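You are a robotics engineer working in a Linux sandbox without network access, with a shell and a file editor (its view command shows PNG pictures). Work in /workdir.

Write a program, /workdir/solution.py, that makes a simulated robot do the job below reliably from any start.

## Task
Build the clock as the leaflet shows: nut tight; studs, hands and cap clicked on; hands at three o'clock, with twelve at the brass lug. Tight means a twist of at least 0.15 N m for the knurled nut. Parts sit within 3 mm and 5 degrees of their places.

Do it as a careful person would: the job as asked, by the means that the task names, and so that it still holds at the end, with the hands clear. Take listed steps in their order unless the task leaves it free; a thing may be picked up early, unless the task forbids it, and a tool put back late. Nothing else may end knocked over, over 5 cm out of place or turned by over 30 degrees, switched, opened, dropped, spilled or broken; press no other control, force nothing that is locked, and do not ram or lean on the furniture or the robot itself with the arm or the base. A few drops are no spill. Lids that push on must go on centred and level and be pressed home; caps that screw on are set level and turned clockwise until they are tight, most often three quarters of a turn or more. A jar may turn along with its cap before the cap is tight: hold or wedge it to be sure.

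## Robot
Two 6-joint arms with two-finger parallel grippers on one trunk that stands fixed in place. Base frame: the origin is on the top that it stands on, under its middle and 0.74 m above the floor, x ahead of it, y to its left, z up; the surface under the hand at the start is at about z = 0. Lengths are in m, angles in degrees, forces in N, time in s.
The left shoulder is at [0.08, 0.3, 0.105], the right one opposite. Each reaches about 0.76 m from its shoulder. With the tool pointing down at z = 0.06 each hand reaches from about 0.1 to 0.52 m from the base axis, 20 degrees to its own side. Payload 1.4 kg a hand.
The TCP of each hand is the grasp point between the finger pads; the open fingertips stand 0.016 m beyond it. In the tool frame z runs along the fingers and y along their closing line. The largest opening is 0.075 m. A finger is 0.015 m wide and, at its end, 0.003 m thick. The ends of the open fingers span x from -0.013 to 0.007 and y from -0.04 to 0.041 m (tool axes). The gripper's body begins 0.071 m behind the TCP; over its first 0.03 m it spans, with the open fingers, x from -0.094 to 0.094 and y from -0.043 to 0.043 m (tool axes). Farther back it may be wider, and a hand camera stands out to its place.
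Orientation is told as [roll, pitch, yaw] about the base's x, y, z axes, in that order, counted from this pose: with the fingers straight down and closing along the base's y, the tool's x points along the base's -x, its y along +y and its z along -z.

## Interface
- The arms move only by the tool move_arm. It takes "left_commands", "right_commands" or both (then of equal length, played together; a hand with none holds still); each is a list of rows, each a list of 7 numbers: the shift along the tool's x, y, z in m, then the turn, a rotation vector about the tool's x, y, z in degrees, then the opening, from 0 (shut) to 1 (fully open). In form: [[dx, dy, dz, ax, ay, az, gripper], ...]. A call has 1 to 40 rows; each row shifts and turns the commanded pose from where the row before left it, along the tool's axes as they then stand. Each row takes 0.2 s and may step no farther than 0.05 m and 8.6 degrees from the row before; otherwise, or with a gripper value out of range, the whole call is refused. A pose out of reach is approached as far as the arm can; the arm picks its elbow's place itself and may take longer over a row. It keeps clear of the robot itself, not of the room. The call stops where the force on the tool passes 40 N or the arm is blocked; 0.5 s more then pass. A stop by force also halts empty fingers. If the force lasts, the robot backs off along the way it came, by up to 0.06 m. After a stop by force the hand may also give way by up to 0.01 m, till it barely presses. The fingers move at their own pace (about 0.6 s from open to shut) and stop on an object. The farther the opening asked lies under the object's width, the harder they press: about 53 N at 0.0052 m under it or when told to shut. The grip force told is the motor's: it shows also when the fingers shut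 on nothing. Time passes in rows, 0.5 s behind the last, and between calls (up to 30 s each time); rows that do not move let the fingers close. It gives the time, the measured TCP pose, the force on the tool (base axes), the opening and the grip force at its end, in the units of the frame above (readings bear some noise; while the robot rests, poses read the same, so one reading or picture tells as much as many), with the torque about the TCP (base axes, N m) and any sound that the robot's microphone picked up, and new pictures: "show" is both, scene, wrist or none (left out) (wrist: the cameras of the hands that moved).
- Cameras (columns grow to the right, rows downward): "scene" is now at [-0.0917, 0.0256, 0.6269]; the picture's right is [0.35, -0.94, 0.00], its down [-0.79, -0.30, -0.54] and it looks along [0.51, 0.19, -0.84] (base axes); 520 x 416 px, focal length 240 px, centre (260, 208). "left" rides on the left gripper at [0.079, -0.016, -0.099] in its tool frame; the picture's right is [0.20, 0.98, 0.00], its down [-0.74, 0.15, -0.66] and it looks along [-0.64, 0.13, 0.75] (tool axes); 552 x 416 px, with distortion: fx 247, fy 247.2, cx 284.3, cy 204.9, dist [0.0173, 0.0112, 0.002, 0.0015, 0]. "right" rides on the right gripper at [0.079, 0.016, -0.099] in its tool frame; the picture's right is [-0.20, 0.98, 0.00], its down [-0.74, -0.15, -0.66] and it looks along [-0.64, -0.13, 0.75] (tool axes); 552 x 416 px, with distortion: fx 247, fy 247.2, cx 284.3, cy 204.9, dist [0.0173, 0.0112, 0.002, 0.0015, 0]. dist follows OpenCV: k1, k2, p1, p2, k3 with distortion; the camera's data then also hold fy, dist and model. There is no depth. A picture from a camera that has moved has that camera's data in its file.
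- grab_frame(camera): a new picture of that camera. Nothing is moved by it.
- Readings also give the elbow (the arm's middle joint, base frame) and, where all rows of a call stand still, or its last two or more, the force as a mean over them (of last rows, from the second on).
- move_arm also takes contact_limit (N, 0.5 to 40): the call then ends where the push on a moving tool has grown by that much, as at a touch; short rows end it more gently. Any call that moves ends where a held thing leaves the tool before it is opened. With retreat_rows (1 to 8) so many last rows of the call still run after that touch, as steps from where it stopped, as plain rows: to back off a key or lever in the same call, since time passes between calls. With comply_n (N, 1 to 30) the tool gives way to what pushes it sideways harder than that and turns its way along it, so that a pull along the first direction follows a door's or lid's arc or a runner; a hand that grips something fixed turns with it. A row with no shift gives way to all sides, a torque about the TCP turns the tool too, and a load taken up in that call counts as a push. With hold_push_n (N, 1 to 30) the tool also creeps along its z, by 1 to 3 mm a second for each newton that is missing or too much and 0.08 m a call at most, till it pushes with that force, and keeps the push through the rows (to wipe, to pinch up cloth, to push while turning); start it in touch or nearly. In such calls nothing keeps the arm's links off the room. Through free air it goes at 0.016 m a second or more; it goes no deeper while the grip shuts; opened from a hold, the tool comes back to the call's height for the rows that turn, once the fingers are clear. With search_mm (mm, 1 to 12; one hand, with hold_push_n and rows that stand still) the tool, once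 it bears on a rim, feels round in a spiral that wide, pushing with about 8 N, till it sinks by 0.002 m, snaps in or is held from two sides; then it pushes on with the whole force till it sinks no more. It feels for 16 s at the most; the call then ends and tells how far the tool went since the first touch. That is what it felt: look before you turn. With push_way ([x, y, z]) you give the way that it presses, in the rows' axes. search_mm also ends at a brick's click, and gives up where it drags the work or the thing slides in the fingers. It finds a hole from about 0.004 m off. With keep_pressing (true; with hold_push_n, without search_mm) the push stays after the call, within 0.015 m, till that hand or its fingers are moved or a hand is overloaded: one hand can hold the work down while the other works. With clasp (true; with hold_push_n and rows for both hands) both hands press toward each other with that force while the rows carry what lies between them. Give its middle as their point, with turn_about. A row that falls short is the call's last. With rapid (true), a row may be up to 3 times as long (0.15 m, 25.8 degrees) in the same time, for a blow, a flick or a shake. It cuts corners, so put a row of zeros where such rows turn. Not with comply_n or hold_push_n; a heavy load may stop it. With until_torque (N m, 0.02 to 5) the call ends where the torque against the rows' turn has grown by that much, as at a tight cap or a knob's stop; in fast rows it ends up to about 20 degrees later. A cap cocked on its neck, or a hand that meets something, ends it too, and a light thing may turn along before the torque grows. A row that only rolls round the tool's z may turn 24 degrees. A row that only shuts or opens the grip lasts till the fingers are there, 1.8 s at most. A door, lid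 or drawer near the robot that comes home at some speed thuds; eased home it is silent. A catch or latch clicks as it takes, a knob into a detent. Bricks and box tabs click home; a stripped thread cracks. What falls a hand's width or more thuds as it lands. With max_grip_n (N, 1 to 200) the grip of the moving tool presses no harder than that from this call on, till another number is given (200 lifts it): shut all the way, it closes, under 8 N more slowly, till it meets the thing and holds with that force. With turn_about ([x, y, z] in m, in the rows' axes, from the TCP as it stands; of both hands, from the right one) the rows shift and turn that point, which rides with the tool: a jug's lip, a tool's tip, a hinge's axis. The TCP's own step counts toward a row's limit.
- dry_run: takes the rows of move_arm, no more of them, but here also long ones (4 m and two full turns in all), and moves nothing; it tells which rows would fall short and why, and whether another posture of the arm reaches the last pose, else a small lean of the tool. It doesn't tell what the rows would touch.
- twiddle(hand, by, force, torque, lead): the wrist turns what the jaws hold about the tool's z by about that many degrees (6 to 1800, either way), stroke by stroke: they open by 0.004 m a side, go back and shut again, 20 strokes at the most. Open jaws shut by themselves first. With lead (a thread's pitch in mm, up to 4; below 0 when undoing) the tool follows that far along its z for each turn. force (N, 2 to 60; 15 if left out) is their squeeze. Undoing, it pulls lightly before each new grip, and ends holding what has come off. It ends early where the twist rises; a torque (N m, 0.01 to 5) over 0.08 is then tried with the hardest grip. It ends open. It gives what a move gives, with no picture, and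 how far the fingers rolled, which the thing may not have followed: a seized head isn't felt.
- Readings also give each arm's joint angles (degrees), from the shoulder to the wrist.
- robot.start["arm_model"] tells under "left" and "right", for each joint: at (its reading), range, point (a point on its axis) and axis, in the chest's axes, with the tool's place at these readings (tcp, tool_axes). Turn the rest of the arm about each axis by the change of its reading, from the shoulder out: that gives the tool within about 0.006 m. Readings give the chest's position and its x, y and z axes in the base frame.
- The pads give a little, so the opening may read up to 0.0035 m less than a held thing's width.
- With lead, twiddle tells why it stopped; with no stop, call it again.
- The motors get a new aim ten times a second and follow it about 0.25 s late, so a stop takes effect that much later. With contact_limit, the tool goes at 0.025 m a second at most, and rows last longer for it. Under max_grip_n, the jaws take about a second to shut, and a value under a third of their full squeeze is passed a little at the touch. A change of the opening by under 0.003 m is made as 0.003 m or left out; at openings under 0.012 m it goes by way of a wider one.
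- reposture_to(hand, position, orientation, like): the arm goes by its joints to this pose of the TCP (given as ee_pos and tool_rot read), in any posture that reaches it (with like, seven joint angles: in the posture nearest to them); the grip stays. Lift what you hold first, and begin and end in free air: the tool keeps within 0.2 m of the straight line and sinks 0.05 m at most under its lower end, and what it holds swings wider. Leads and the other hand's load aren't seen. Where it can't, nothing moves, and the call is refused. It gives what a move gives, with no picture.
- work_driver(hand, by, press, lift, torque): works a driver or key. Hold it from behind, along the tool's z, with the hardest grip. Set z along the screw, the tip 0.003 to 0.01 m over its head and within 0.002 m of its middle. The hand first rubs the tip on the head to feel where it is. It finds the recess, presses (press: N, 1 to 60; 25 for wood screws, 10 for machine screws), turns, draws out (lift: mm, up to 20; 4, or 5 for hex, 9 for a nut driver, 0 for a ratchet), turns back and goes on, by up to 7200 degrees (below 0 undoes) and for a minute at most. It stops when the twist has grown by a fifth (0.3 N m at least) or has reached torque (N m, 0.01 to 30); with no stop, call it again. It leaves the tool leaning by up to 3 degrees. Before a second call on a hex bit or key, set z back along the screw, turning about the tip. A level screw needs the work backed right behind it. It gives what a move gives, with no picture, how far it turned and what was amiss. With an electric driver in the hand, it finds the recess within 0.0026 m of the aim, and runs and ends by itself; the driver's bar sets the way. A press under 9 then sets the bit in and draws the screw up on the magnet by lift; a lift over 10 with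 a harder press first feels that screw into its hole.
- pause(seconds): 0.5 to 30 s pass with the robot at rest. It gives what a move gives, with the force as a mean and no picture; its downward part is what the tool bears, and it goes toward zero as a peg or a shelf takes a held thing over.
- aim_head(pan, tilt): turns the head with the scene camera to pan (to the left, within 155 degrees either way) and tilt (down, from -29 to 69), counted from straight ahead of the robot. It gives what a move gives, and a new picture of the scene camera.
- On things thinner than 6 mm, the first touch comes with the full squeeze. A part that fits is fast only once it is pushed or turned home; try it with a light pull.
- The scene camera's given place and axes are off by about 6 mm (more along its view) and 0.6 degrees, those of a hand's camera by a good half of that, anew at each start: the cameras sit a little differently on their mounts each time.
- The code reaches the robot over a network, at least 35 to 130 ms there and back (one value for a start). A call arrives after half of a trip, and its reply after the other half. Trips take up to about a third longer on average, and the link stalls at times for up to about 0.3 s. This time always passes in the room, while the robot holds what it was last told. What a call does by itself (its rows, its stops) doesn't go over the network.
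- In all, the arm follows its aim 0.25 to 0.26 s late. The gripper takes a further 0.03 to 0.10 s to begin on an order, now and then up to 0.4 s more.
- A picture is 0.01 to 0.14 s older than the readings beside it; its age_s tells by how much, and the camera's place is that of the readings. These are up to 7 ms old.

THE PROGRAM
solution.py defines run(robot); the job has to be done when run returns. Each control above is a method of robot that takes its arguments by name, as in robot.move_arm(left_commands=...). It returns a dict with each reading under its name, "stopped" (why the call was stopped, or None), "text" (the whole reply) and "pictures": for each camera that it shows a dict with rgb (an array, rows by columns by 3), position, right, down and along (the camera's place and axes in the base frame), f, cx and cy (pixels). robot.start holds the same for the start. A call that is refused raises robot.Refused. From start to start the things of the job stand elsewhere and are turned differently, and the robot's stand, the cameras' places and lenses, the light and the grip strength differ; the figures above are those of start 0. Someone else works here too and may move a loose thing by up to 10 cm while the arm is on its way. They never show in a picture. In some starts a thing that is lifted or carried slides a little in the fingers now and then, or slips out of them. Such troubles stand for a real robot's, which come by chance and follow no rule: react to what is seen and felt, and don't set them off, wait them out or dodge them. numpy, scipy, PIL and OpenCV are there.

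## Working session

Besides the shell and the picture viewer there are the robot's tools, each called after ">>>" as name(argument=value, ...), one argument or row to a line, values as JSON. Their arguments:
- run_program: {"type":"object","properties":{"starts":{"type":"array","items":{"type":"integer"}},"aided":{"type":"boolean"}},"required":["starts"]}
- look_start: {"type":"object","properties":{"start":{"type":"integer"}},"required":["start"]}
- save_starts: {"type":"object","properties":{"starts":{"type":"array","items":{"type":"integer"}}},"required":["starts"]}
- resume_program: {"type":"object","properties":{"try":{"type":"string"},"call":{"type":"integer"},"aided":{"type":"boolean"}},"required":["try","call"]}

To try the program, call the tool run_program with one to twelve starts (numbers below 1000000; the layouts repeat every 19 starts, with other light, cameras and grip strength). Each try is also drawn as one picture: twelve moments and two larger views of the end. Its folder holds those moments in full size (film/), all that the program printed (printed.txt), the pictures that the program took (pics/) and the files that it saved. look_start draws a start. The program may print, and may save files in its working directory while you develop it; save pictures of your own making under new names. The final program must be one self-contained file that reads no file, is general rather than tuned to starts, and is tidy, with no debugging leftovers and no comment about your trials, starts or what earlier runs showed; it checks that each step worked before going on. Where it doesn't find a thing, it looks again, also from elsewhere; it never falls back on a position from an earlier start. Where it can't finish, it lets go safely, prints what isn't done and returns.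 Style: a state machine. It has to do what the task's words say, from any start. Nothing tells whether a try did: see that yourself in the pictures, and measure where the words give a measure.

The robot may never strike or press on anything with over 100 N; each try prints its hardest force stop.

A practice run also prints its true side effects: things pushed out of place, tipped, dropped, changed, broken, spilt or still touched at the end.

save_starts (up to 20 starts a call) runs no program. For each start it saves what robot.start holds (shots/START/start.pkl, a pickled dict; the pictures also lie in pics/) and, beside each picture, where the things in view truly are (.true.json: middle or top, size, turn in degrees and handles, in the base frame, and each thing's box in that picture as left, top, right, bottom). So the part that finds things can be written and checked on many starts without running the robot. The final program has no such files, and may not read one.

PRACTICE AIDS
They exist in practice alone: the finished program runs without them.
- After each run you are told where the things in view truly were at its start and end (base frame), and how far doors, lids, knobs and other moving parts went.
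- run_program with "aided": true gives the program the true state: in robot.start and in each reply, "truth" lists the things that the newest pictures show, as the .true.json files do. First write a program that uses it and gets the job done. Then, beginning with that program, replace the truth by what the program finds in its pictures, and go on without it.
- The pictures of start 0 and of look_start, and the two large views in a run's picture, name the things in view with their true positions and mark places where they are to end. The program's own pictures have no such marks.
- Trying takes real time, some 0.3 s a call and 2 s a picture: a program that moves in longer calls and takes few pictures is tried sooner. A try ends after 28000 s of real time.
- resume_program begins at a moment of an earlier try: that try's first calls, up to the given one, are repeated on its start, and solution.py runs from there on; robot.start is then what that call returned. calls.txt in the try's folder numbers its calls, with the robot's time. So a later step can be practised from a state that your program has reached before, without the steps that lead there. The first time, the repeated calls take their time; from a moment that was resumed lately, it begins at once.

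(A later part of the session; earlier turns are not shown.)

```bash
cd /workdir; cat src/g_job.py
```

```text
# ---------------------------------------------------------------- the job

PANS = (10, -15, 35)


class State(Enum):
    SURVEY = auto()
    CALIBRATE = auto()
    CHOOSE = auto()
    FIND = auto()
    SEARCH = auto()
    EXAMINE = auto()
    PICK = auto()
    HAND_OVER = auto()
    SET_ON = auto()
    LET_GO = auto()
    TIGHTEN = auto()
    POINT_HAND = auto()
    SNAP = auto()
    PRESS = auto()
    LIFT_FACE = auto()
    LAY_FACE = auto()
    CHECK_FACE = auto()
    NUDGE_FACE = auto()
    INSPECT = auto()
    RECOVER = auto()
    GIVE_UP = auto()
    FINISH = auto()
    END = auto()


def spiral(pitch, count):
    """Evenly spread places round a middle, the nearest first."""
    index = np.arange(count)
    return pitch * 0.55 * np.sqrt(index)[:, None] * np.c_[np.cos(2.4 * index), np.sin(2.4 * index)]


class Job:
    """The state machine. Each state is a method that returns the next state, or raises a Setback."""

    def __init__(self, robot):
        self.robot, self.rig = robot, Rig(robot)
        self.likely = {}
        self.name = None
        self.arm = self.rig.left
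        self.held = None
        self.width = 0.0
        self.whereabouts = None
        self.target = None
        self.setbacks = []

    @property
    def part(self):
        return PARTS[self.name]

    @property
    def righting(self):
        return self.target is not None and tilt(self.target) > 10 * DEG

    def run(self, state=State.SURVEY):
        while state is not State.END:
            log_state(self, state)
            try:
                state = getattr(self, state.name.lower())()
            except (Setback, self.robot.Refused) as setback:
                log('SETBACK', self.name, setback)
                print('Setback: %s.' % setback)
                self.setbacks.append(str(setback))
                state = {State.GIVE_UP: State.FINISH, State.FINISH: State.END}.get(state, State.RECOVER)
        missing = [name for name in PARTS if name not in self.rig.fitted]
        if missing:
            print('Not fitted: %s.' % ', '.join(missing))
            print('What went wrong: %s.' % '; '.join(dict.fromkeys(self.setbacks)))
        else:
            print('The clock is built.')

    # -- getting to know the bench

    def survey(self):
        for pan in PANS:
            self.likely = self.rig.scan(pan)
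            if all(self.likely[name] for name in ('case', 'board', 'face', 'movement')):
                self.rig.places.update({name: poses[0] for name, poses in self.likely.items() if poses})
                self.rig.places['stand'] = self.rig.places['face'] @ at(0, 0, -STAND_TOP)
                return State.CALIBRATE
        raise Setback('the case, the board, the face and the movement are not all in sight')

    def calibrate(self):
        rig = self.rig
        views = [(0, 0.1, 0), (70, 0.08, 0.02), (-70, 0.08, 0.02), (0, 0.065, 0.02)]
        for arm, name in ((rig.left, 'case'), (rig.right, 'board')):
            pictures = rig.walk_round(arm, name, views)
            rig.identify(arm, name, pictures)
            if rig.study(arm, name, pictures) < 2:
                raise Setback('the views of the %s do not agree' % name)
        for arm, name in ((rig.right, 'case'), (rig.left, 'board')):
            rig.study(arm, name, rig.walk_round(arm, name, [(0, 0.1, 0.02)]))
            if arm.side not in rig.fingers_seen:
                raise Setback('the %s camera does not show the fingers' % arm.side)
        rig.places.update({name: rig.places['board'] @ part.stock for name, part in PARTS.items()
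                           if part.stock is not None})
        return State.CHOOSE

    def choose(self):
        self.name = next((name for name in PARTS if name not in self.rig.fitted), None)
        self.setbacks = []
        for arm in (self.rig.left, self.rig.right):
            arm.clicked, arm.declined = False, []
        if self.name is None:
            return State.FINISH
        return State.FIND if self.part.stock is None else State.PICK

    def find(self):
        rig = self.rig
        for guess in self.likely[self.name][:3]:
            for picture in rig.views(guess[:3, 3], 0.09):
                if self.name == 'face':
                    fit = fit_face(picture, frame(guess[:3, 3]), LYING * 2, 45, 45)
                else:
                    fit = fit_movement(picture, guess)
                log('find', self.name, fit.quality, pp(fit.pose), near(self.name, fit.pose))
                if fit.quality < 0.6:
                    continue
                if self.name == 'face':
                    rig.places['face'] = levelled(fit.pose)
                    return State.LIFT_FACE
                self.arm, self.target, rig.places['movement'] = rig.left, rig.case @ self.part.seat, fit.pose
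                off = difference(self.target, fit.pose)
                return State.INSPECT if norm(off[:3]) < 4 * MM and norm(off[3:]) < 4 * DEG else State.PICK
        raise Setback('the %s is not to be found' % self.name)

    def search(self):
        """Look for a small part that has gone astray: on its seat, on its peg, then all round."""
        rig, name = self.rig, self.name
        seat, stock = rig.case @ self.part.seat, rig.places['board'] @ self.part.stock
        rig.places.pop(name, None)
        if norm((self.whereabouts - seat[:3, 3])[:2]) < 0.05:
            if any(rig.see_seated(picture, name) is not None for picture in rig.views(seat[:3, 3], 0.1)):
                self.arm, self.target, self.width = rig.left, seat, self.part.width * MM
                return {'washer': State.INSPECT, 'nut': State.TIGHTEN}.get(name, State.PRESS)
        place = rig.see_on_peg(name) if norm((self.whereabouts - stock[:3, 3])[:2]) < 0.03 else None
        if place is None:
            place = rig.search(name, self.whereabouts)
        if place is None:
            raise Setback('the %s is not to be found' % name)
        rig.places[name] = place
        return State.EXAMINE

    def examine(self):
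        """After a mishap, see whether a part on the table or the board still stands upright."""
        place = self.rig.places[self.name]
        if self.setbacks and self.name in LIES and place[2, 3] < self.rig.ground(place[:3, 3]) + 2 * MM:
            self.rig.places[self.name] = self.rig.see_lie(self.name)
        return State.PICK

    # -- taking parts to the case

    def pick(self):
        rig, name, place = self.rig, self.name, self.rig.places[self.name]
        self.whereabouts, ground = place[:3, 3], rig.ground(place[:3, 3])
        arm, grasp, self.target = rig.plan_pick(name)
        by_spindle = name == 'movement' and self.target is not None
        self.arm, self.width = arm, (9.5 if by_spindle else self.part.width) * MM
        if abs(grasp[2, 1]) > 0.7:
            self.width = 2 * norm(middle_of(name)) + MM

        def see(picture, guess, reach):
            found = rig.see_part(picture, name, guess, reach)
            if found is None:
                raise Setback('the %s is not where it lay' % name)
            return found

        rig.park(rig.other(arm))
        arm.set_grip(self.width + GRIP_ROOM + 0.003 * (name == 'movement'), wait=False)
        rig.travel(arm, shift(z=0.05 if name == 'movement' else 0.035) @ place @ grasp)
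        picture = arm.look()
        board = rig.see_board(picture) if ground == BOARD_TOP * MM else None
        flat = levelled(place if board is None else board @ inverse(rig.places['board']) @ levelled(place))
        expected = flat @ inverse(levelled(place)) @ place
        place = see(picture, expected, 35 if board is None else 14)
        if norm((place - expected)[:2, 3]) > 0.02 or abs(difference(expected, place)[5]) > 10 * DEG:
            raise Setback('the %s has been moved' % name)
        if not arm.settle(shift(z=0.014) @ place @ grasp, 3 * MM):
            raise Setback('the fingers do not get over the %s' % name)
        ground += (place - rig.places[name])[2, 3]
        if not by_spindle and arm.touch(shift(z=ground + 0.004 - arm.lowest(place @ grasp)) @ place @ grasp, 0.024):
            log('  ground off', (arm.lowest(arm.tool) - ground) / MM)
            place = see(arm.look(), shift(z=arm.lowest(arm.tool) - ground + 0.5 * MM) @ place, 16)
            ground = arm.lowest(arm.tool)
        arm.lower(shift(z=max(0, ground - arm.lowest(place @ grasp))) @ place @ grasp, (4,))
        self.held = inverse(arm.tool) @ see(arm.look(), place, 6)
        self.held[1, 3] = 0
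        if name in HANDS and tip_of(grasp)[0] > 10 * MM:
            self.held, self.width = inverse(squared(grasp)), BLADES[name][0] * MM
        for squeeze in (GENTLE_SQUEEZE, FULL_SQUEEZE):
            arm.set_grip(0, squeeze=squeeze)
            log_arm(arm, 'grip')
            if not arm.holds(self.width):
                raise Setback('the fingers did not close on the %s' % name)
        gripped = rig.see_part(arm.look(), name, arm.tool @ self.held, 6, 0.8 if name == 'cap' else 0.6)
        if gripped is not None:
            self.held = inverse(arm.tool) @ gripped
        log('held', pp(self.held))
        del rig.places[name]
        arm.glide(shift(z=0.02) @ arm.tool, pace=0.008, rest=0)
        return State.SET_ON if self.target is None else State.HAND_OVER

    def check_grip(self):
        if not self.arm.holds(self.width):
            raise Setback('the %s has slipped out of the fingers' % self.name)

    def hang(self):
        """How far the held part reaches below the fingertips."""
        return max(0.0, tip_of(self.arm.tool)[2] - (self.arm.tool @ self.held)[2, 3])

    def release(self, width, rise=0.035):
        self.arm.glide(self.arm.tool, rest=0)
        self.arm.set_grip(width)
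        self.held = None
        self.arm.rise(rise)

    def put_down(self, place):
        arm, tool = self.arm, place @ inverse(self.held)
        tool = shift(z=max(0, -arm.lowest(tool))) @ tool
        self.rig.travel(arm, shift(z=0.014) @ tool, self.hang())
        arm.correct(shift(z=0.014) @ tool)
        self.check_grip()
        arm.touch(shift(z=0.002) @ tool, 0.022)
        log_arm(arm, 'put')
        self.release(arm.opening + 0.018, 0.045)

    def hand_over(self):
        self.put_down(self.target)
        self.whereabouts = self.target[:3, 3]
        if self.righting:
            raise Setback('the %s had toppled and has been turned over' % self.name)
        self.rig.places[self.name] = resting(self.name, self.target)
        return State.EXAMINE

    def sight(self):
        """Look at the held part and the clock together: the picture, the clock's fit, and whether the part slid."""
        self.check_grip()
        picture = self.arm.look()
        case = self.rig.see_clock(picture, placed(self.part.model, self.arm.tool @ self.held))
        return picture, case, self.check_hold(picture, placed(clock(self.rig.fitted), case.pose))

    def check_hold(self, picture, scenery):
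        """See whether the part has slid in the fingers, and if so, where to."""
        tool, model = self.arm.tool, placed(self.part.model, self.held)
        steady = fit_before(picture, model, tool, STEADY, 0, scenery)
        spread, turns = SLID, [(0, 0)]
        if self.name in POINTED:
            spread, turns = SLID_AND_TURNED, [(0, 0), (-7, 0), (7, 0)]
            if steady.quality < 0.7:
                turns += [(0, side * yaw) for yaw in (5, 10, 15, 20, 25) for side in (-1, 1)]
        fits = [fit_before(picture, model, tool @ turn(0, *np.radians(each)), spread, 12, scenery) for each in turns]
        fit = max(fits, key=lambda each: each.quality + 0.05 * (each is fits[0]))
        log('in hand', steady.quality, fit.quality, fit.count, difference(tool, fit.pose) / POSE_UNITS, near(self.name, fit.pose @ self.held))
        slid = fit.quality - steady.quality > np.clip(0.65 - steady.quality, 0.15, 0.4)
        if slid:
            log('  SLID')
            self.held = inverse(tool) @ fit.pose @ self.held
        return slid

    def pin_down(self, picture, ledge):
        """The part rests on a ledge: so it is where its line of sight meets that height."""
        pose = self.arm.tool @ self.held
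        ray = pose[:3, 3] - picture.pose[:3, 3]
        self.held = inverse(self.arm.tool) @ frame(ray * (ledge - self.height()) * MM / ray[2]) @ pose
        log('  held', pp(self.held))

    def above_seat(self, height, offset=(0, 0)):
        """The tool pose that holds the part this many mm above its seat."""
        return shift(*offset, height * MM) @ self.target @ inverse(self.held)

    def height(self):
        return ((self.arm.tool @ self.held)[2, 3] - self.target[2, 3]) / MM

    def aim_at(self, seat, share=1.0):
        """Move the target toward a seat as a picture has shown it."""
        turned = wrap(heading(seat) - heading(self.target)) if self.name in POINTED else 0.0
        self.target = frame(share * (seat - self.target)[:3, 3]) @ self.target @ turn(z=share * turned)

    def set_on(self):
        rig, arm, part = self.rig, self.arm, self.part
        self.target = rig.case @ part.seat
        if self.name not in POINTED:
            facing = heading(inverse(self.held) @ frame(axes=TOOL_DOWN))
            self.target = frame(self.target[:3, 3]) @ turn(z=arm.bearing(self.target[:3, 3]) - facing)
        rig.travel(arm, self.above_seat(part.ledges[0] + 17), self.hang())
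        self.whereabouts = self.target[:3, 3]
        picture, case, _ = self.sight()
        seat = rig.seat_by_picture(picture, self.name, case.pose, placed(part.model, arm.tool @ self.held))
        rig.follow_case(picture, case)
        self.aim_at(arm.camera_at(picture.joints, arm.errors) @ inverse(picture.pose) @ case.pose @ seat)
        if part.probe:
            self.probe(seat)
        self.thread_on(seat)
        return {'movement': State.LET_GO, 'washer': State.LET_GO, 'nut': State.TIGHTEN,
                'hour hand': State.POINT_HAND, 'minute hand': State.POINT_HAND}.get(self.name, State.SNAP)

    def probe(self, seat):
        """Rest the part beside its way in. Its height is then known, so that a picture tells just where it is."""
        arm, ledge = self.arm, self.part.ledges[0]
        for side in (1, -1):
            aside = side * self.part.probe * MM * arm.tool[:2, 1]
            arm.lower(self.above_seat(ledge + 6, aside), (3,), 1.2 * MM)
            if arm.touch(self.above_seat(ledge, aside), 0.014) and -1.5 < self.height() - ledge < 5.5:
                log('  probed', self.height() - ledge)
                picture, case, _ = self.sight()
                self.aim_at(case.pose @ seat)
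                return self.pin_down(picture, ledge)
            log('  PROBE MISSED', self.height() - ledge)
            arm.glide(self.above_seat(ledge + 9, aside), pace=0.005)
        raise Setback('the %s does not come to rest where it should' % self.name)

    def thread_on(self, seat):
        """Lower the part past its ledges. Where it catches, aim better, and at where the way in is likeliest now."""
        ledges, aim, gain = list(self.part.ledges), np.zeros(2), 0.7
        spots = spiral(0.3 * MM, 400)
        odds = (1 + (np.linalg.norm(spots, axis=1) / (0.9 * MM)) ** 2) ** -2
        for _ in range(14 if self.part.probe else 30):
            spot = spots[odds.argmax()]
            while self.passes(ledges[0], aim + spot):
                del ledges[0]
                if not ledges:
                    return
            miss = (self.arm.tool @ self.held - self.target)[:2, 3] - spot
            picture, case, slid = self.sight()
            if slid and self.part.probe:
                self.pin_down(picture, ledges[0])
            seen = case.pose @ seat
            caught = (self.arm.tool @ self.held - seen)[:2, 3]
            log('  caught', caught / MM, 'spot', spot / MM, 'miss', miss / MM, 'aim', aim / MM)
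            for place, share in ((caught, 0.75), (spot, 0.2)):
                odds *= 1 - share * np.exp(-0.5 * (np.linalg.norm(spots - place, axis=1) / (0.45 * MM)) ** 2)
            seen[2, 3] = self.target[2, 3]
            self.aim_at(seen, 0.5)
            aim, gain = np.clip(aim - gain * miss, -9 * MM, 9 * MM), 0.45
        raise Setback('the %s does not go on' % self.name)

    def passes(self, ledge, offset):
        """Come down gently on a ledge from above; tells whether the part has gone past it."""
        self.arm.glide(self.above_seat(ledge + 7, offset), pace=0.01, rest=0)
        for depth in (5, 8, 11):
            self.arm.glide(self.above_seat(ledge - depth, offset), pace=0.003, rest=0)
            log('  peck', ledge, 'h', self.height() - ledge, 'at', (self.arm.tool @ self.held - self.target)[:2, 3] / MM, self.arm.reply['left_force'])
            if self.height() < ledge - min(3.0, 0.4 * ledge):
                return True
            if self.height() > ledge - 0.8 and self.arm.borne > 2:
                break
        return False

    # -- making parts fast

    def let_go(self):
        self.arm.glide(self.above_seat(-3 - min(0, self.part.hold)), pace=0.003)
        log('  seated', self.height())
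        self.release((self.part.width + 12) * MM)
        return State.INSPECT

    def tighten(self):
        """Run the nut down stroke by stroke, with the fingertips just clear of the washer, and twist it tight."""
        arm, axis = self.arm, self.target[:3, 3] + 3 * MM * UP

        def tool(angle):
            return upright(axis, arm.bearing(axis) + angle * DEG)

        def roll():
            return wrap(heading(arm.tool @ frame(axes=TOOL_DOWN)) - arm.bearing(axis)) / DEG

        def wind_back():
            arm.glide(arm.tool, rest=0)
            arm.set_grip(0.036)
            arm.glide(*map(tool, np.linspace(roll(), 100, 14)[1:]), rest=0)
            arm.settle(tool(100), MM)

        if self.held is None:
            arm.set_grip(0.036)
            self.rig.travel(arm, shift(z=0.035) @ tool(0))
            arm.lower(tool(0), within=MM)
        else:
            arm.glide(self.above_seat(3), pace=0.003)
            log('  nut at', self.height())
        self.held = None
        wind_back()
        if not arm.touch(shift(z=-0.002) @ tool(100), 0.016):
            raise Setback('the fingers do not feel the face beside the nut')
        axis[2] = tip_of(arm.tool)[2] + 5 * MM
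        log('  axis', axis / MM)
        arm.glide(shift(z=0.002) @ tool(100), pace=0.005, rest=0)
        arm.settle(tool(100), MM)
        friction = [0.0]
        for _ in range(20):
            arm.set_grip(0, squeeze=GENTLE_SQUEEZE)
            log_arm(arm, 'nut grip')
            if not arm.holds(self.width):
                axis[2] += MM * np.sign(arm.opening - self.width)
            elif arm.glide(*map(tool, np.linspace(100, -95, 26)[1:]), push=2.5, until_torque=0.2,
                           max_grip_n=FULL_SQUEEZE):
                friction.append(arm.twist)
                log_arm(arm, 'stroke')
            else:
                for angle in np.arange(roll() - 2, max(roll() - 45, -112), -3):
                    arm.glide(tool(angle))
                    log_arm(arm, 'twist')
                    if arm.twist - np.median(friction) > 0.27:
                        self.release(0.04)
                        return State.INSPECT
            wind_back()
        raise Setback('the nut does not get tight')

    def push_home(self, tool, forces):
        """Press harder and harder until a click is heard."""
        for force in forces:
            self.arm.glide(tool, push=force, pace=0.005)
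            log('  push', force, (tip_of(self.arm.tool) - tip_of(tool)) / MM, self.arm.reply['left_force'], self.arm.clicked)
            if self.arm.clicked:
                return True
        return False

    def point_hand(self):
        """Turn a hand that sits loose on its spindle until it points right: once it has clicked on, it is fast."""
        arm = self.arm
        for _ in range(6):
            self.aim_at(self.sight()[1].pose @ self.part.seat)
            off = difference(self.target, arm.tool @ self.held)
            log('  pointing', off / POSE_UNITS)
            if abs(off[5]) < 1.2 * DEG:
                return State.SNAP
            tool = self.above_seat(self.height(), (arm.tool @ self.held - self.target)[:2, 3])
            arm.correct(tool)
            arm.glide(tool, pace=0.003)
        raise Setback('the %s does not point where it should' % self.name)

    def snap(self):
        offset = (self.arm.tool @ self.held - self.target)[:2, 3]
        tool, self.held = self.above_seat(0, offset), None
        clicked = self.push_home(tool, (8, 13, 18, 22))
        self.release((self.part.width + 14) * MM, 0.02)
        return State.INSPECT if clicked else State.PRESS

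    def press(self):
        arm = self.arm
        top = self.target[:3, 3] + 2 * middle_of(self.name)
        tool = upright(top + MM * UP, heading(arm.tool @ frame(axes=TOOL_DOWN)))
        arm.set_grip(0.0095 if self.name in HANDS else 0)
        arm.lower(shift(z=0.005) @ tool, (6,))
        clicked = self.push_home(tool, (10, 20, 26, 31, 35))
        arm.glide(shift(z=0.015) @ tool)
        if not clicked:
            raise Setback('the %s does not click on' % self.name)
        return State.INSPECT

    # -- the face

    def lift_face(self):
        rig = self.rig
        arm, side, yaw, dip, laid = rig.plan_face(len(self.setbacks))
        self.arm, self.width, face = arm, 8 * MM, rig.places['face']
        rig.park(rig.other(arm))
        arm.set_grip(0.032, wait=False)
        rig.travel(arm, shift(z=0.07) @ rim_pinch(face, yaw, dip, side) @ shift(z=-0.035), 0.03)
        offsets = np.array(list(product(range(-16, 17, 8), range(-16, 17, 8), (-6, 0, 6)))) * MM
        fit = recognise(arm.look(), FACE, [frame(offset) @ face for offset in offsets], UNSURE, 6)
        log('face by holder', fit.quality, fit.count, difference(face, fit.pose) / POSE_UNITS)
        if fit.quality < 0.42:
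            raise Setback('the face is not where it lay')
        pinch = rim_pinch(fit.pose, yaw, dip, side)
        arm.glide(pinch @ shift(z=-0.035), rest=0)
        arm.correct(pinch @ shift(z=-0.035))
        arm.glide(pinch, pace=0.008)
        log('at rim', difference(pinch, arm.tool) / POSE_UNITS)
        if norm(difference(pinch, arm.tool)[:3]) > 0.008:
            arm.glide(pinch @ shift(z=-0.035), pace=0.008)
            raise Setback('the fingers do not get to the rim of the face')
        raised = rim_raised(fit.pose, yaw, dip, side)
        arm.glide(shift(z=0.008) @ pinch, rest=0)
        arm.set_grip(0.018, wait=False)
        arm.glide(raised, pace=0.004)
        arm.set_grip(0)
        arm.glide(shift(z=0.06) @ raised, pace=0.008)
        log_arm(arm, 'lifted')
        if not arm.holds(self.width):
            raise Setback('the fingers did not close on the face')
        self.held = inverse(sideways((0, 0, 0), yaw, 0, side)) @ frame(0.069 * level(yaw) - 0.004 * UP, face[:3, :3])
        self.target = laid
        arm.load = (1.4, self.held[:3, 3])
        del rig.places['face']
        return State.LAY_FACE

    def lay_face(self):
        rig, arm, laid = self.rig, self.arm, self.target
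        watcher, middle = rig.other(arm), rig.case[:3, 3]
        side = np.sign(arm.tool[2, 1])
        square = heading(sideways((0, 0, 0), laid, 0, side) @ self.held)

        def tool(height):
            return (frame(middle + height * UP) @ turn(*(LAYING_DIP * level(laid + np.pi / 2))) @ turn(z=square)
                    @ inverse(self.held))

        rig.travel(arm, tool(0.09), 0.04)
        watcher.set_grip(FULL_OPENING, wait=False)
        rig.travel(watcher, rig.watching(watcher, middle), 0.075)
        spread, reach = UNSURE, 30
        for height in (0.072, 0.066, 0.06, 0.056, LAYING_HEIGHT):
            fit = fit_face(watcher.look(), arm.tool @ self.held, spread, reach)
            log('face held', difference(arm.tool @ self.held, fit.pose) / POSE_UNITS, pp(inverse(rig.case) @ fit.pose))
            if fit.quality < 0.5:
                raise Setback('the face is not to be seen in the fingers')
            self.held, spread, reach = inverse(arm.tool) @ fit.pose, [2, 2, 1, 1, 1, 2] * POSE_UNITS, 6
            twist = wrap(heading(rig.case) - heading(fit.pose), np.pi / 2)
            square = heading(fit.pose) + twist * (abs(twist) < 7 * DEG)
            if height > LAYING_HEIGHT:
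                arm.lower(tool(height), (10, 4) if height > 0.07 else (0,))
        arm.glide(tool(LAYING_HEIGHT), pace=0.003)
        log('laid', pp(inverse(rig.case) @ arm.tool @ self.held))
        self.release_face()
        rig.park(arm)
        return State.CHECK_FACE

    def release_face(self):
        arm = self.arm
        arm.load, self.held = (0.0, np.zeros(3)), None
        arm.set_grip(0.03)
        arm.glide(arm.tool @ shift(z=-0.035), pace=0.005)
        arm.rise(0.06)

    def check_face(self):
        rig = self.rig
        rig.places.pop('face', None)
        for picture in rig.views(rig.case[:3, 3], 0.1, (0, 60)):
            fit = max((fit_face(picture, rig.case @ at(0, 0, height), UNSURE, 20, 45) for height in (RIM, PIN_TOP)),
                      key=lambda each: each.quality)
            log('face lies', pp(inverse(rig.case) @ fit.pose))
            if fit.quality > 0.5:
                rig.places['face'] = fit.pose
                if fit.pose[2, 3] < (RIM + 4) * MM:
                    del rig.places['face']
                    rig.fitted.append('face')
                    return State.CHOOSE
        raise Setback('the face has not gone down over the pins')

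    def nudge_face(self):
        """Push a face that hangs on the spindle or the pins by its rim, to the middle and round, so that it drops."""
        rig, face = self.rig, self.rig.places['face']
        yaw = np.arctan2(*(face - rig.case)[1::-1, 3])
        turned = wrap(heading(rig.case) - heading(face), np.pi / 2)
        middle = np.r_[rig.case[:2, 3], carry(face, 0.085 * level(yaw - heading(face)))[2] + 2 * MM]
        outside = middle + 0.1 * level(yaw)
        way = [outside + 0.03 * UP, outside, middle + 0.088 * level(yaw), middle + 0.085 * level(yaw + 1.5 * turned)]
        self.arm, (above, beside, *pushes) = rig.plan_push(way, yaw)
        log('nudge', self.arm.side, yaw / DEG, turned / DEG, (face - rig.case)[:2, 3] / MM)
        rig.park(rig.other(self.arm))
        self.arm.set_grip(0, wait=False)
        rig.travel(self.arm, above)
        self.arm.lower(beside, within=MM)
        self.arm.glide(*pushes, pace=0.002)
        log_arm(self.arm, 'pushed')
        self.arm.glide(beside, above, pace=0.008)
        return State.CHECK_FACE

    # -- checking

    def inspect(self):
        rig, arm = self.rig, self.arm
        arm.set_grip(0.05, wait=False)
        arm.rise(0.09 - tip_of(arm.tool)[2])
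        for picture in chain([arm.look()], rig.views(self.target[:3, 3], 0.1, (60, -60))):
            off = rig.see_seated(picture, self.name)
            if off is not None and norm(off[:2]) < 2.5 * MM and abs(off[5]) * (self.name in POINTED) < 4 * DEG:
                rig.places.pop(self.name, None)
                rig.fitted.append(self.name)
                return State.CHOOSE
        raise Setback('the %s does not sit at its place' % self.name)

    # -- when things go wrong

    def back_off(self):
        """Open the fingers and take them out of the way."""
        if tilt(self.arm.tool) < 130 * DEG:
            self.release_face()
        else:
            self.release(max(self.arm.opening, self.width) + 0.012, 0.045)

    def recover(self):
        rig, arm, name = self.rig, self.arm, self.name
        log_arm(arm, 'recover')
        if len(self.setbacks) > 11:
            return State.GIVE_UP
        if name is None:
            return State.SURVEY
        if self.held is not None and arm.holds(self.width):
            rig.places.pop(name, None)
            arm.rise(0.045)
            if name == 'face':
                return State.LAY_FACE
            if not self.righting:
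                self.target = rig.handover_place(arm, name, inverse(self.held))
            return State.SET_ON if self.target is None else State.HAND_OVER
        if self.held is not None:
            self.whereabouts = tip_of(arm.tool)
        log_loss(self)
        self.back_off()
        if self.part.stock is not None:
            return State.SEARCH
        if name == 'face' and name in rig.places and norm((rig.places[name] - rig.case)[:2, 3]) < 0.01:
            return State.NUDGE_FACE
        self.likely = rig.scan(PANS[(len(self.setbacks) - 1) % len(PANS)])
        return State.FIND

    def give_up(self):
        """Put down what is held, and leave the clock as it is."""
        rig, arm = self.rig, self.arm
        if self.held is None or not arm.holds(self.width):
            self.back_off()
        elif self.name == 'face':
            tool = frame(rig.places['stand'][:3, 3] + STAND_TOP * MM * UP - (arm.tool @ self.held)[:3, 3]) @ arm.tool
            rig.travel(arm, shift(z=0.03) @ tool, 0.04)
            arm.touch(shift(z=0.02) @ tool, 0.03)
            self.release_face()
        else:
            arm.rise(0.045)
            self.put_down(frame(next(rig.free_spots(self.name)), (arm.tool @ self.held)[:3, :3]))
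        return State.FINISH

    def finish(self):
        for arm in (self.rig.left, self.rig.right):
            self.rig.park(arm)
        return State.END


def run(robot):
    Job(robot).run()
```

```bash
cd /workdir; cat src/f_rig.py
```

```text
# ---------------------------------------------------------------- the bench as the cameras see it

UNSURE = np.array([10, 10, 6, 2, 2, 3]) * POSE_UNITS
KNOWN = np.array([5, 5, 3, 0.8, 0.8, 2]) * POSE_UNITS
LYING = np.array([8, 8, 0.3, 0.1, 0.1, 6]) * POSE_UNITS
FALLEN = np.array([10, 10, 10, 12, 12, 6]) * POSE_UNITS
SLID = np.array([4, 0.7, 4, 0.05, 0.05, 0.05]) * POSE_UNITS
SLID_AND_TURNED = np.array([4, 0.7, 4, 0.5, 6, 1.5]) * POSE_UNITS
STEADY = 0.2 * POSE_UNITS
SHIFTED = np.array([1, 1, 0.01, 0.01, 0.01, 0.01]) * POSE_UNITS
STOCKED_BOARD = BOARD + [solid for name in HANDS for solid in placed(PARTS[name].model, PARTS[name].stock)]


def fit_face(picture, guess, spread, reach, span=8):
    """The face: first its disc, then the turn at which its four holes show."""
    disc = fit_model(picture, FACE[:1] + FACE[5:], guess, spread, reach)
    holes = recognise(picture, untraced(FACE[:1]) + FACE[1:5], turnings(disc.pose, 2, span), SHIFTED, 2)
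    fit = fit_model(picture, FACE, frame(disc.pose[:3, 3], holes.pose[:3, :3]), spread)
    log('face', disc.quality, holes.quality, fit.quality, pp(fit.pose), near('face', fit.pose))
    return fit._replace(quality=min(fit.quality, 2 * holes.quality))


def fit_movement(picture, guess):
    """The movement: flat on the table, unless it fits much better at some height or tilt."""
    flat = recognise(picture, MOVEMENT, turnings(guess, 10), LYING * 2, 40)
    guesses = [shift(z=height * MM) @ each for height in (8, 20) for each in turnings(guess, 10)]
    fallen = fit_model(picture, MOVEMENT, recognise(picture, MOVEMENT, guesses, FALLEN, 40, 'floor').pose, FALLEN,
                       ground='floor')
    log('movement', flat.quality, fallen.quality, pp(fallen.pose))
    askew = fallen.quality > flat.quality + 0.1 and (tilt(fallen.pose) > 5 * DEG or fallen.pose[2, 3] > 6 * MM)
    return fallen if askew else flat._replace(pose=levelled(flat.pose))


def fit_before(picture, model, guess, spread, reach, scenery):
    """Fit a model that stands out against other solids, which are given in the base frame."""
    return fit_model(picture, untraced(placed(scenery, inverse(guess))) + model, guess, spread, reach)


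class Rig(Bench):
    """Finds things, and learns from them how the arms' readings are off."""

    def __init__(self, robot):
        super().__init__(robot)
        self.calibration = Calibration([self.left, self.right])
        self.fingers_seen = set()

    def scan(self, pan):
        """Likely places of the large things, by the head camera."""
        for arm in (self.left, self.right):
            self.park(arm)
        picture = Picture(self.robot.aim_head(pan=pan, tilt=58)['pictures']['scene'])
        for arm in (self.left, self.right):
            picture.cover += [ball[:3] + ball[3] * block(-1, 1, -1, 1, -1, 1) / MM
                              for ball in chain(*arm.hull(arm.joints))]
            picture.cover.append(arm.pivots[0] * [1, 1, 0] + block(-60, 55, -110, 110, 0, 30))
        picture.cover.append(np.vstack([cylinder(55, 0, 20), block(-200, 0, -45, 45, 0, 1)]))
        found = {name: find_outline(picture, *how) for name, how in OUTLINES.items()}
        log('scan', {name: [(round(score, 2), *(pose[:2, 3] / MM).round().tolist()) for score, pose in some[:2]] for name, some in found.items()})
        return {name: [pose @ at(0, 0, STAND_TOP * (name == 'face')) for score, pose in some if score > 0.2]
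                for name, some in found.items()}

    def see_fingers(self, arm, picture):
        cover, picture.cover = picture.cover, picture.cover[:-2]
        fit = fit_model(picture, fingertips(arm.opening), arm.tool, [4, 4, 4, 0.05, 0.05, 0.05] * POSE_UNITS, reach=16)
        picture.cover = cover
        log('fingers', arm.side, fit.quality, difference(arm.tool, fit.pose)[:3] / MM)
        if fit.quality > 0.75 and self.calibration.saw_fingers(arm, picture, fit):
            self.fingers_seen.add(arm.side)

    def see_mark(self, arm, picture, name, fit):
        """Take in a fit of the case or the board."""
        log('mark', arm.side, name, fit.quality, difference(self.places[name], fit.pose) / POSE_UNITS)
        if fit.quality < 0.55:
            return False
        taken = self.calibration.saw_mark(arm, name, picture, fit)
        self.places.update({mark: self.calibration.mark(mark) for mark in self.calibration.marks})
        log('   taken', taken, pp(self.places[name]), near(name, self.places[name]))
        return taken

    def walk_round(self, arm, name, views):
        """Pictures of the case or the board from several sides. They also show where the fingers are."""
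        pictures = []
        for turned, height, back in views:
            picture = self.view(arm, self.places[name][:3, 3], height, turned * DEG, back)
            if picture is not None:
                self.see_fingers(arm, picture)
                pictures.append(picture)
        return pictures

    def identify(self, arm, name, pictures):
        """Find out which way round the case or the board lies, by the picture that shows it best."""
        guess, model = self.places[name], CASE if name == 'case' else STOCKED_BOARD
        guesses = turnings(guess, 5) if name == 'case' else [each for quarter in turnings(guess, 90)
                                                             for each in turnings(quarter, 3, 6)]
        fits = [recognise(arm.locate(picture), model, guesses, UNSURE, 45) for picture in pictures]
        log('identify', name, [(round(fit.quality, 2), round(heading(fit.pose) / DEG)) for fit in fits], near(name, guess))
        best = max(fits, key=lambda fit: fit.quality, default=None)
        if best is None or best.quality < 0.65:
            raise Setback('the %s is not to be made out' % name)
        self.calibration.add_mark(name, best.pose)
        self.places[name] = self.calibration.mark(name)

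    def study(self, arm, name, pictures):
        """Learn from pictures of the case or the board; tells in how many of them it was seen."""
        seen = 0
        for picture in pictures:
            fit = fit_model(arm.locate(picture), CASE if name == 'case' else BOARD, self.places[name], UNSURE, 30)
            seen += self.see_mark(arm, picture, name, fit)
        return seen

    def scenery(self):
        """What may lie behind a part in a picture, in the base frame."""
        return placed(BOARD, self.places['board']) + placed(clock(self.fitted), self.case)

    def see_board(self, picture):
        """The board's pose by this picture, or None."""
        fit = fit_model(picture, BOARD, self.places['board'], UNSURE, 30)
        log('board', fit.quality, fit.count, difference(self.places['board'], fit.pose) / POSE_UNITS)
        return fit.pose if fit.quality > 0.75 else None

    def see_part(self, picture, name, guess, reach, least=0.42):
        """Where a part lies that is expected at a pose, or None."""
        scenery = placed(self.scenery(), frame((guess - self.places.get(name, guess))[:3, 3]))
        fit = fit_before(picture, placed(PARTS[name].model, inverse(levelled(guess)) @ guess), levelled(guess), LYING,
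                         reach, scenery)
        log('see', name, fit.quality, fit.count, difference(guess, fit.pose) / POSE_UNITS, near(name, fit.pose))
        if fit.quality < least or fit.count < 8:
            return None
        turned = heading(fit.pose) - heading(guess) if name in POINTED else 0.0
        return frame((*fit.pose[:2, 3], guess[2, 3])) @ turn(z=turned) @ frame(axes=guess[:3, :3])

    def views(self, point, height, turns=(0,), back=0.01):
        """Pictures of a place from these sides, each by the nearer hand that can show it."""
        arms = sorted((self.left, self.right), key=lambda arm: norm(point - arm.pivots[0]) + 0.1 * (arm is self.right))
        for turned in turns:
            for arm in arms:
                picture = self.view(arm, point, height, turned * DEG, back)
                if picture is not None:
                    yield picture
                    break

    def see_on_peg(self, name):
        """The pose of a part that still sits on its peg, or None."""
        stock = self.places['board'] @ PARTS[name].stock
        for picture in self.views(stock[:3, 3], 0.075):
            board = self.see_board(picture)
            peg = stock if board is None else levelled(board @ PARTS[name].stock)
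            place = self.see_part(picture, name, peg, 14, 0.55)
            log('on peg', name, board is not None, None if place is None else (place - peg)[:2, 3] / MM)
            if place is not None and norm((place - peg)[:2, 3]) < (9 if board is None else 5) * MM:
                return frame(stock[:3, 3], place[:3, :3])
        return None

    def spot(self, picture, name, around, radius):
        """Where a picture shows the colour and outline of a small part, away from the other things; best first."""
        posts = self.posts([name])
        found = [(score, pose) for ground in np.array([0, BOARD_TOP, FACE_TOP]) * MM
                 for score, pose in find_part(picture, name, ground, around, radius)
                 if score > 0.33 and self.ground(pose[:3, 3]) == ground
                 and post_gaps(np.r_[pose[:2, 3], ground, 0] + MM * np.array([(0, 0, 2, 0), (0, 0, 12, 3)]), posts) > 0]
        log('spot', name, [(round(score, 2), *(pose[:3, 3] / MM).round().tolist()) for score, pose in found], near(name, frame(around)))
        return [pose for _, pose in sorted(found, key=lambda each: -each[0])]

    def confirm(self, name, guess):
        """The place of a small part by a close look at where it seems to lie, or None."""
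        for picture in self.views(guess[:3, 3], guess[2, 3] + 0.06):
            for closer in self.spot(picture, name, guess[:3, 3], 0.02)[:1]:
                place = self.see_part(picture, name, closer, 8, 0.57 if name in HANDS else 0.42)
                if place is not None and coverage(picture, PARTS[name].model, place) > 0.45:
                    return place
        return None

    def search(self, name, around):
        """Where a small part lies, by views of the place where it was last and then of the whole bench; or None."""
        bench = [(x, y, 0) for y in (0, 0.2, -0.2, 0.4) for x in (0.22, 0.42)] + [(0.07, 0.13, 0), (0.07, -0.13, 0)]
        for point, turns in [(around * [1, 1, 0], (0, 75, -75)), *((np.array(each), (0,)) for each in bench)]:
            for picture in self.views(point, 0.13, turns):
                for guess in self.spot(picture, name, point, 0.15)[:2]:
                    place = self.confirm(name, guess)
                    if place is not None:
                        return place
        return None

    def see_lie(self, name):
        """The pose of a part that may have toppled, by which of its lies best explains views from three sides."""
        place, (bore, tips) = self.places[name], LIES[name]
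        point, scenery = place[:3, 3], self.scenery()
        lies = [place] + [toppled(name, point, yaw * DEG, tip * DEG)
                          for tip in tips for yaw in range(0, 360 if tip < 180 else 1, 15)]
        scores = np.zeros(len(lies))
        for picture in self.views(point, point[2] + 0.06, (0, 100, -100), 0.05):
            scores[0] += 2
            for i, pose in enumerate(lies):
                model, ray = PARTS[name].model, picture.pose[:3, 3] - point
                if bore and pose[:3, 2] @ ray < -0.2 * norm(ray):
                    model = model + [Solid(sheet(ring(bore), 0), 'dark')]
                model = placed(model, frame(-point) @ pose)
                found = fit_before(picture, model, frame(point), SHIFTED * 8, 10, scenery).pose
                scores[i] += support(picture, untraced(placed(scenery, inverse(found))) + model, found)
        log('lie', name, round(tilt(lies[scores.argmax()]) / DEG), {t: round(max(s for s, p in zip(scores, lies) if abs(tilt(p) / DEG - t) < 3)) for t in (0, *tips)}, near(name, place))
        return lies[scores.argmax()]

    def see_clock(self, picture, hidden=()):
        """The case's pose by a picture of it and all that is on it, partly behind solids given in the base frame."""
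        model = clock(self.fitted) + untraced(placed(hidden, inverse(self.case)))
        fit = fit_model(picture, model, self.case, KNOWN, 10)
        log('clock', fit.quality, difference(self.case, fit.pose) / POSE_UNITS, near('case', fit.pose))
        if fit.quality < 0.5:
            raise Setback('the clock is not to be seen where it stood')
        return fit

    def see_seated(self, picture, name):
        """How a part on the clock is shifted and turned from its seat; None if the picture does not show it there."""
        part = PARTS[name]
        others = [each for each in self.fitted if each != name]
        case = self.see_clock(picture, placed(part.model, self.case @ part.seat)).pose
        seat = case @ part.seat
        fit = max((fit_before(picture, part.model, guess, LYING, 8, placed(clock(others), case))
                   for guess in (turnings(seat, 8, 40) if name in HANDS else [seat])), key=lambda each: each.quality)
        covered = fit.quality - 0.15 if name in POINTED else coverage(picture, part.model, seat)
        log('inspect', name, fit.quality, covered, difference(seat, fit.pose) / POSE_UNITS, near(name, fit.pose))
        if covered < 0.45:
            return None
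        return difference(seat, fit.pose) * (fit.quality > 0.6)

    def follow_case(self, picture, fit):
        self.calibration.loosen('case')
        self.see_mark(self.left, picture, 'case', fit)

    def seat_by_picture(self, picture, name, case, hidden):
        """A part's seat in the case's frame, moved to where the spindle or the pin shows."""
        seat = PARTS[name].seat
        if name == 'movement':
            return seat
        model = [solid._replace(traced=solid.traced and np.abs(solid.corners - seat[:3, 3])[:, :2].max() < 0.013
                                and solid.paint != 'hole') for solid in clock(self.fitted)]
        fit = fit_model(picture, model + untraced(placed(hidden, inverse(case))), case, SHIFTED)
        log('seat', fit.quality, fit.count, difference(case, fit.pose)[:2] / MM)
        sound = fit.quality > 0.65 and norm(difference(case, fit.pose)[:2]) < MM
        return inverse(case) @ fit.pose @ seat if sound else seat
```

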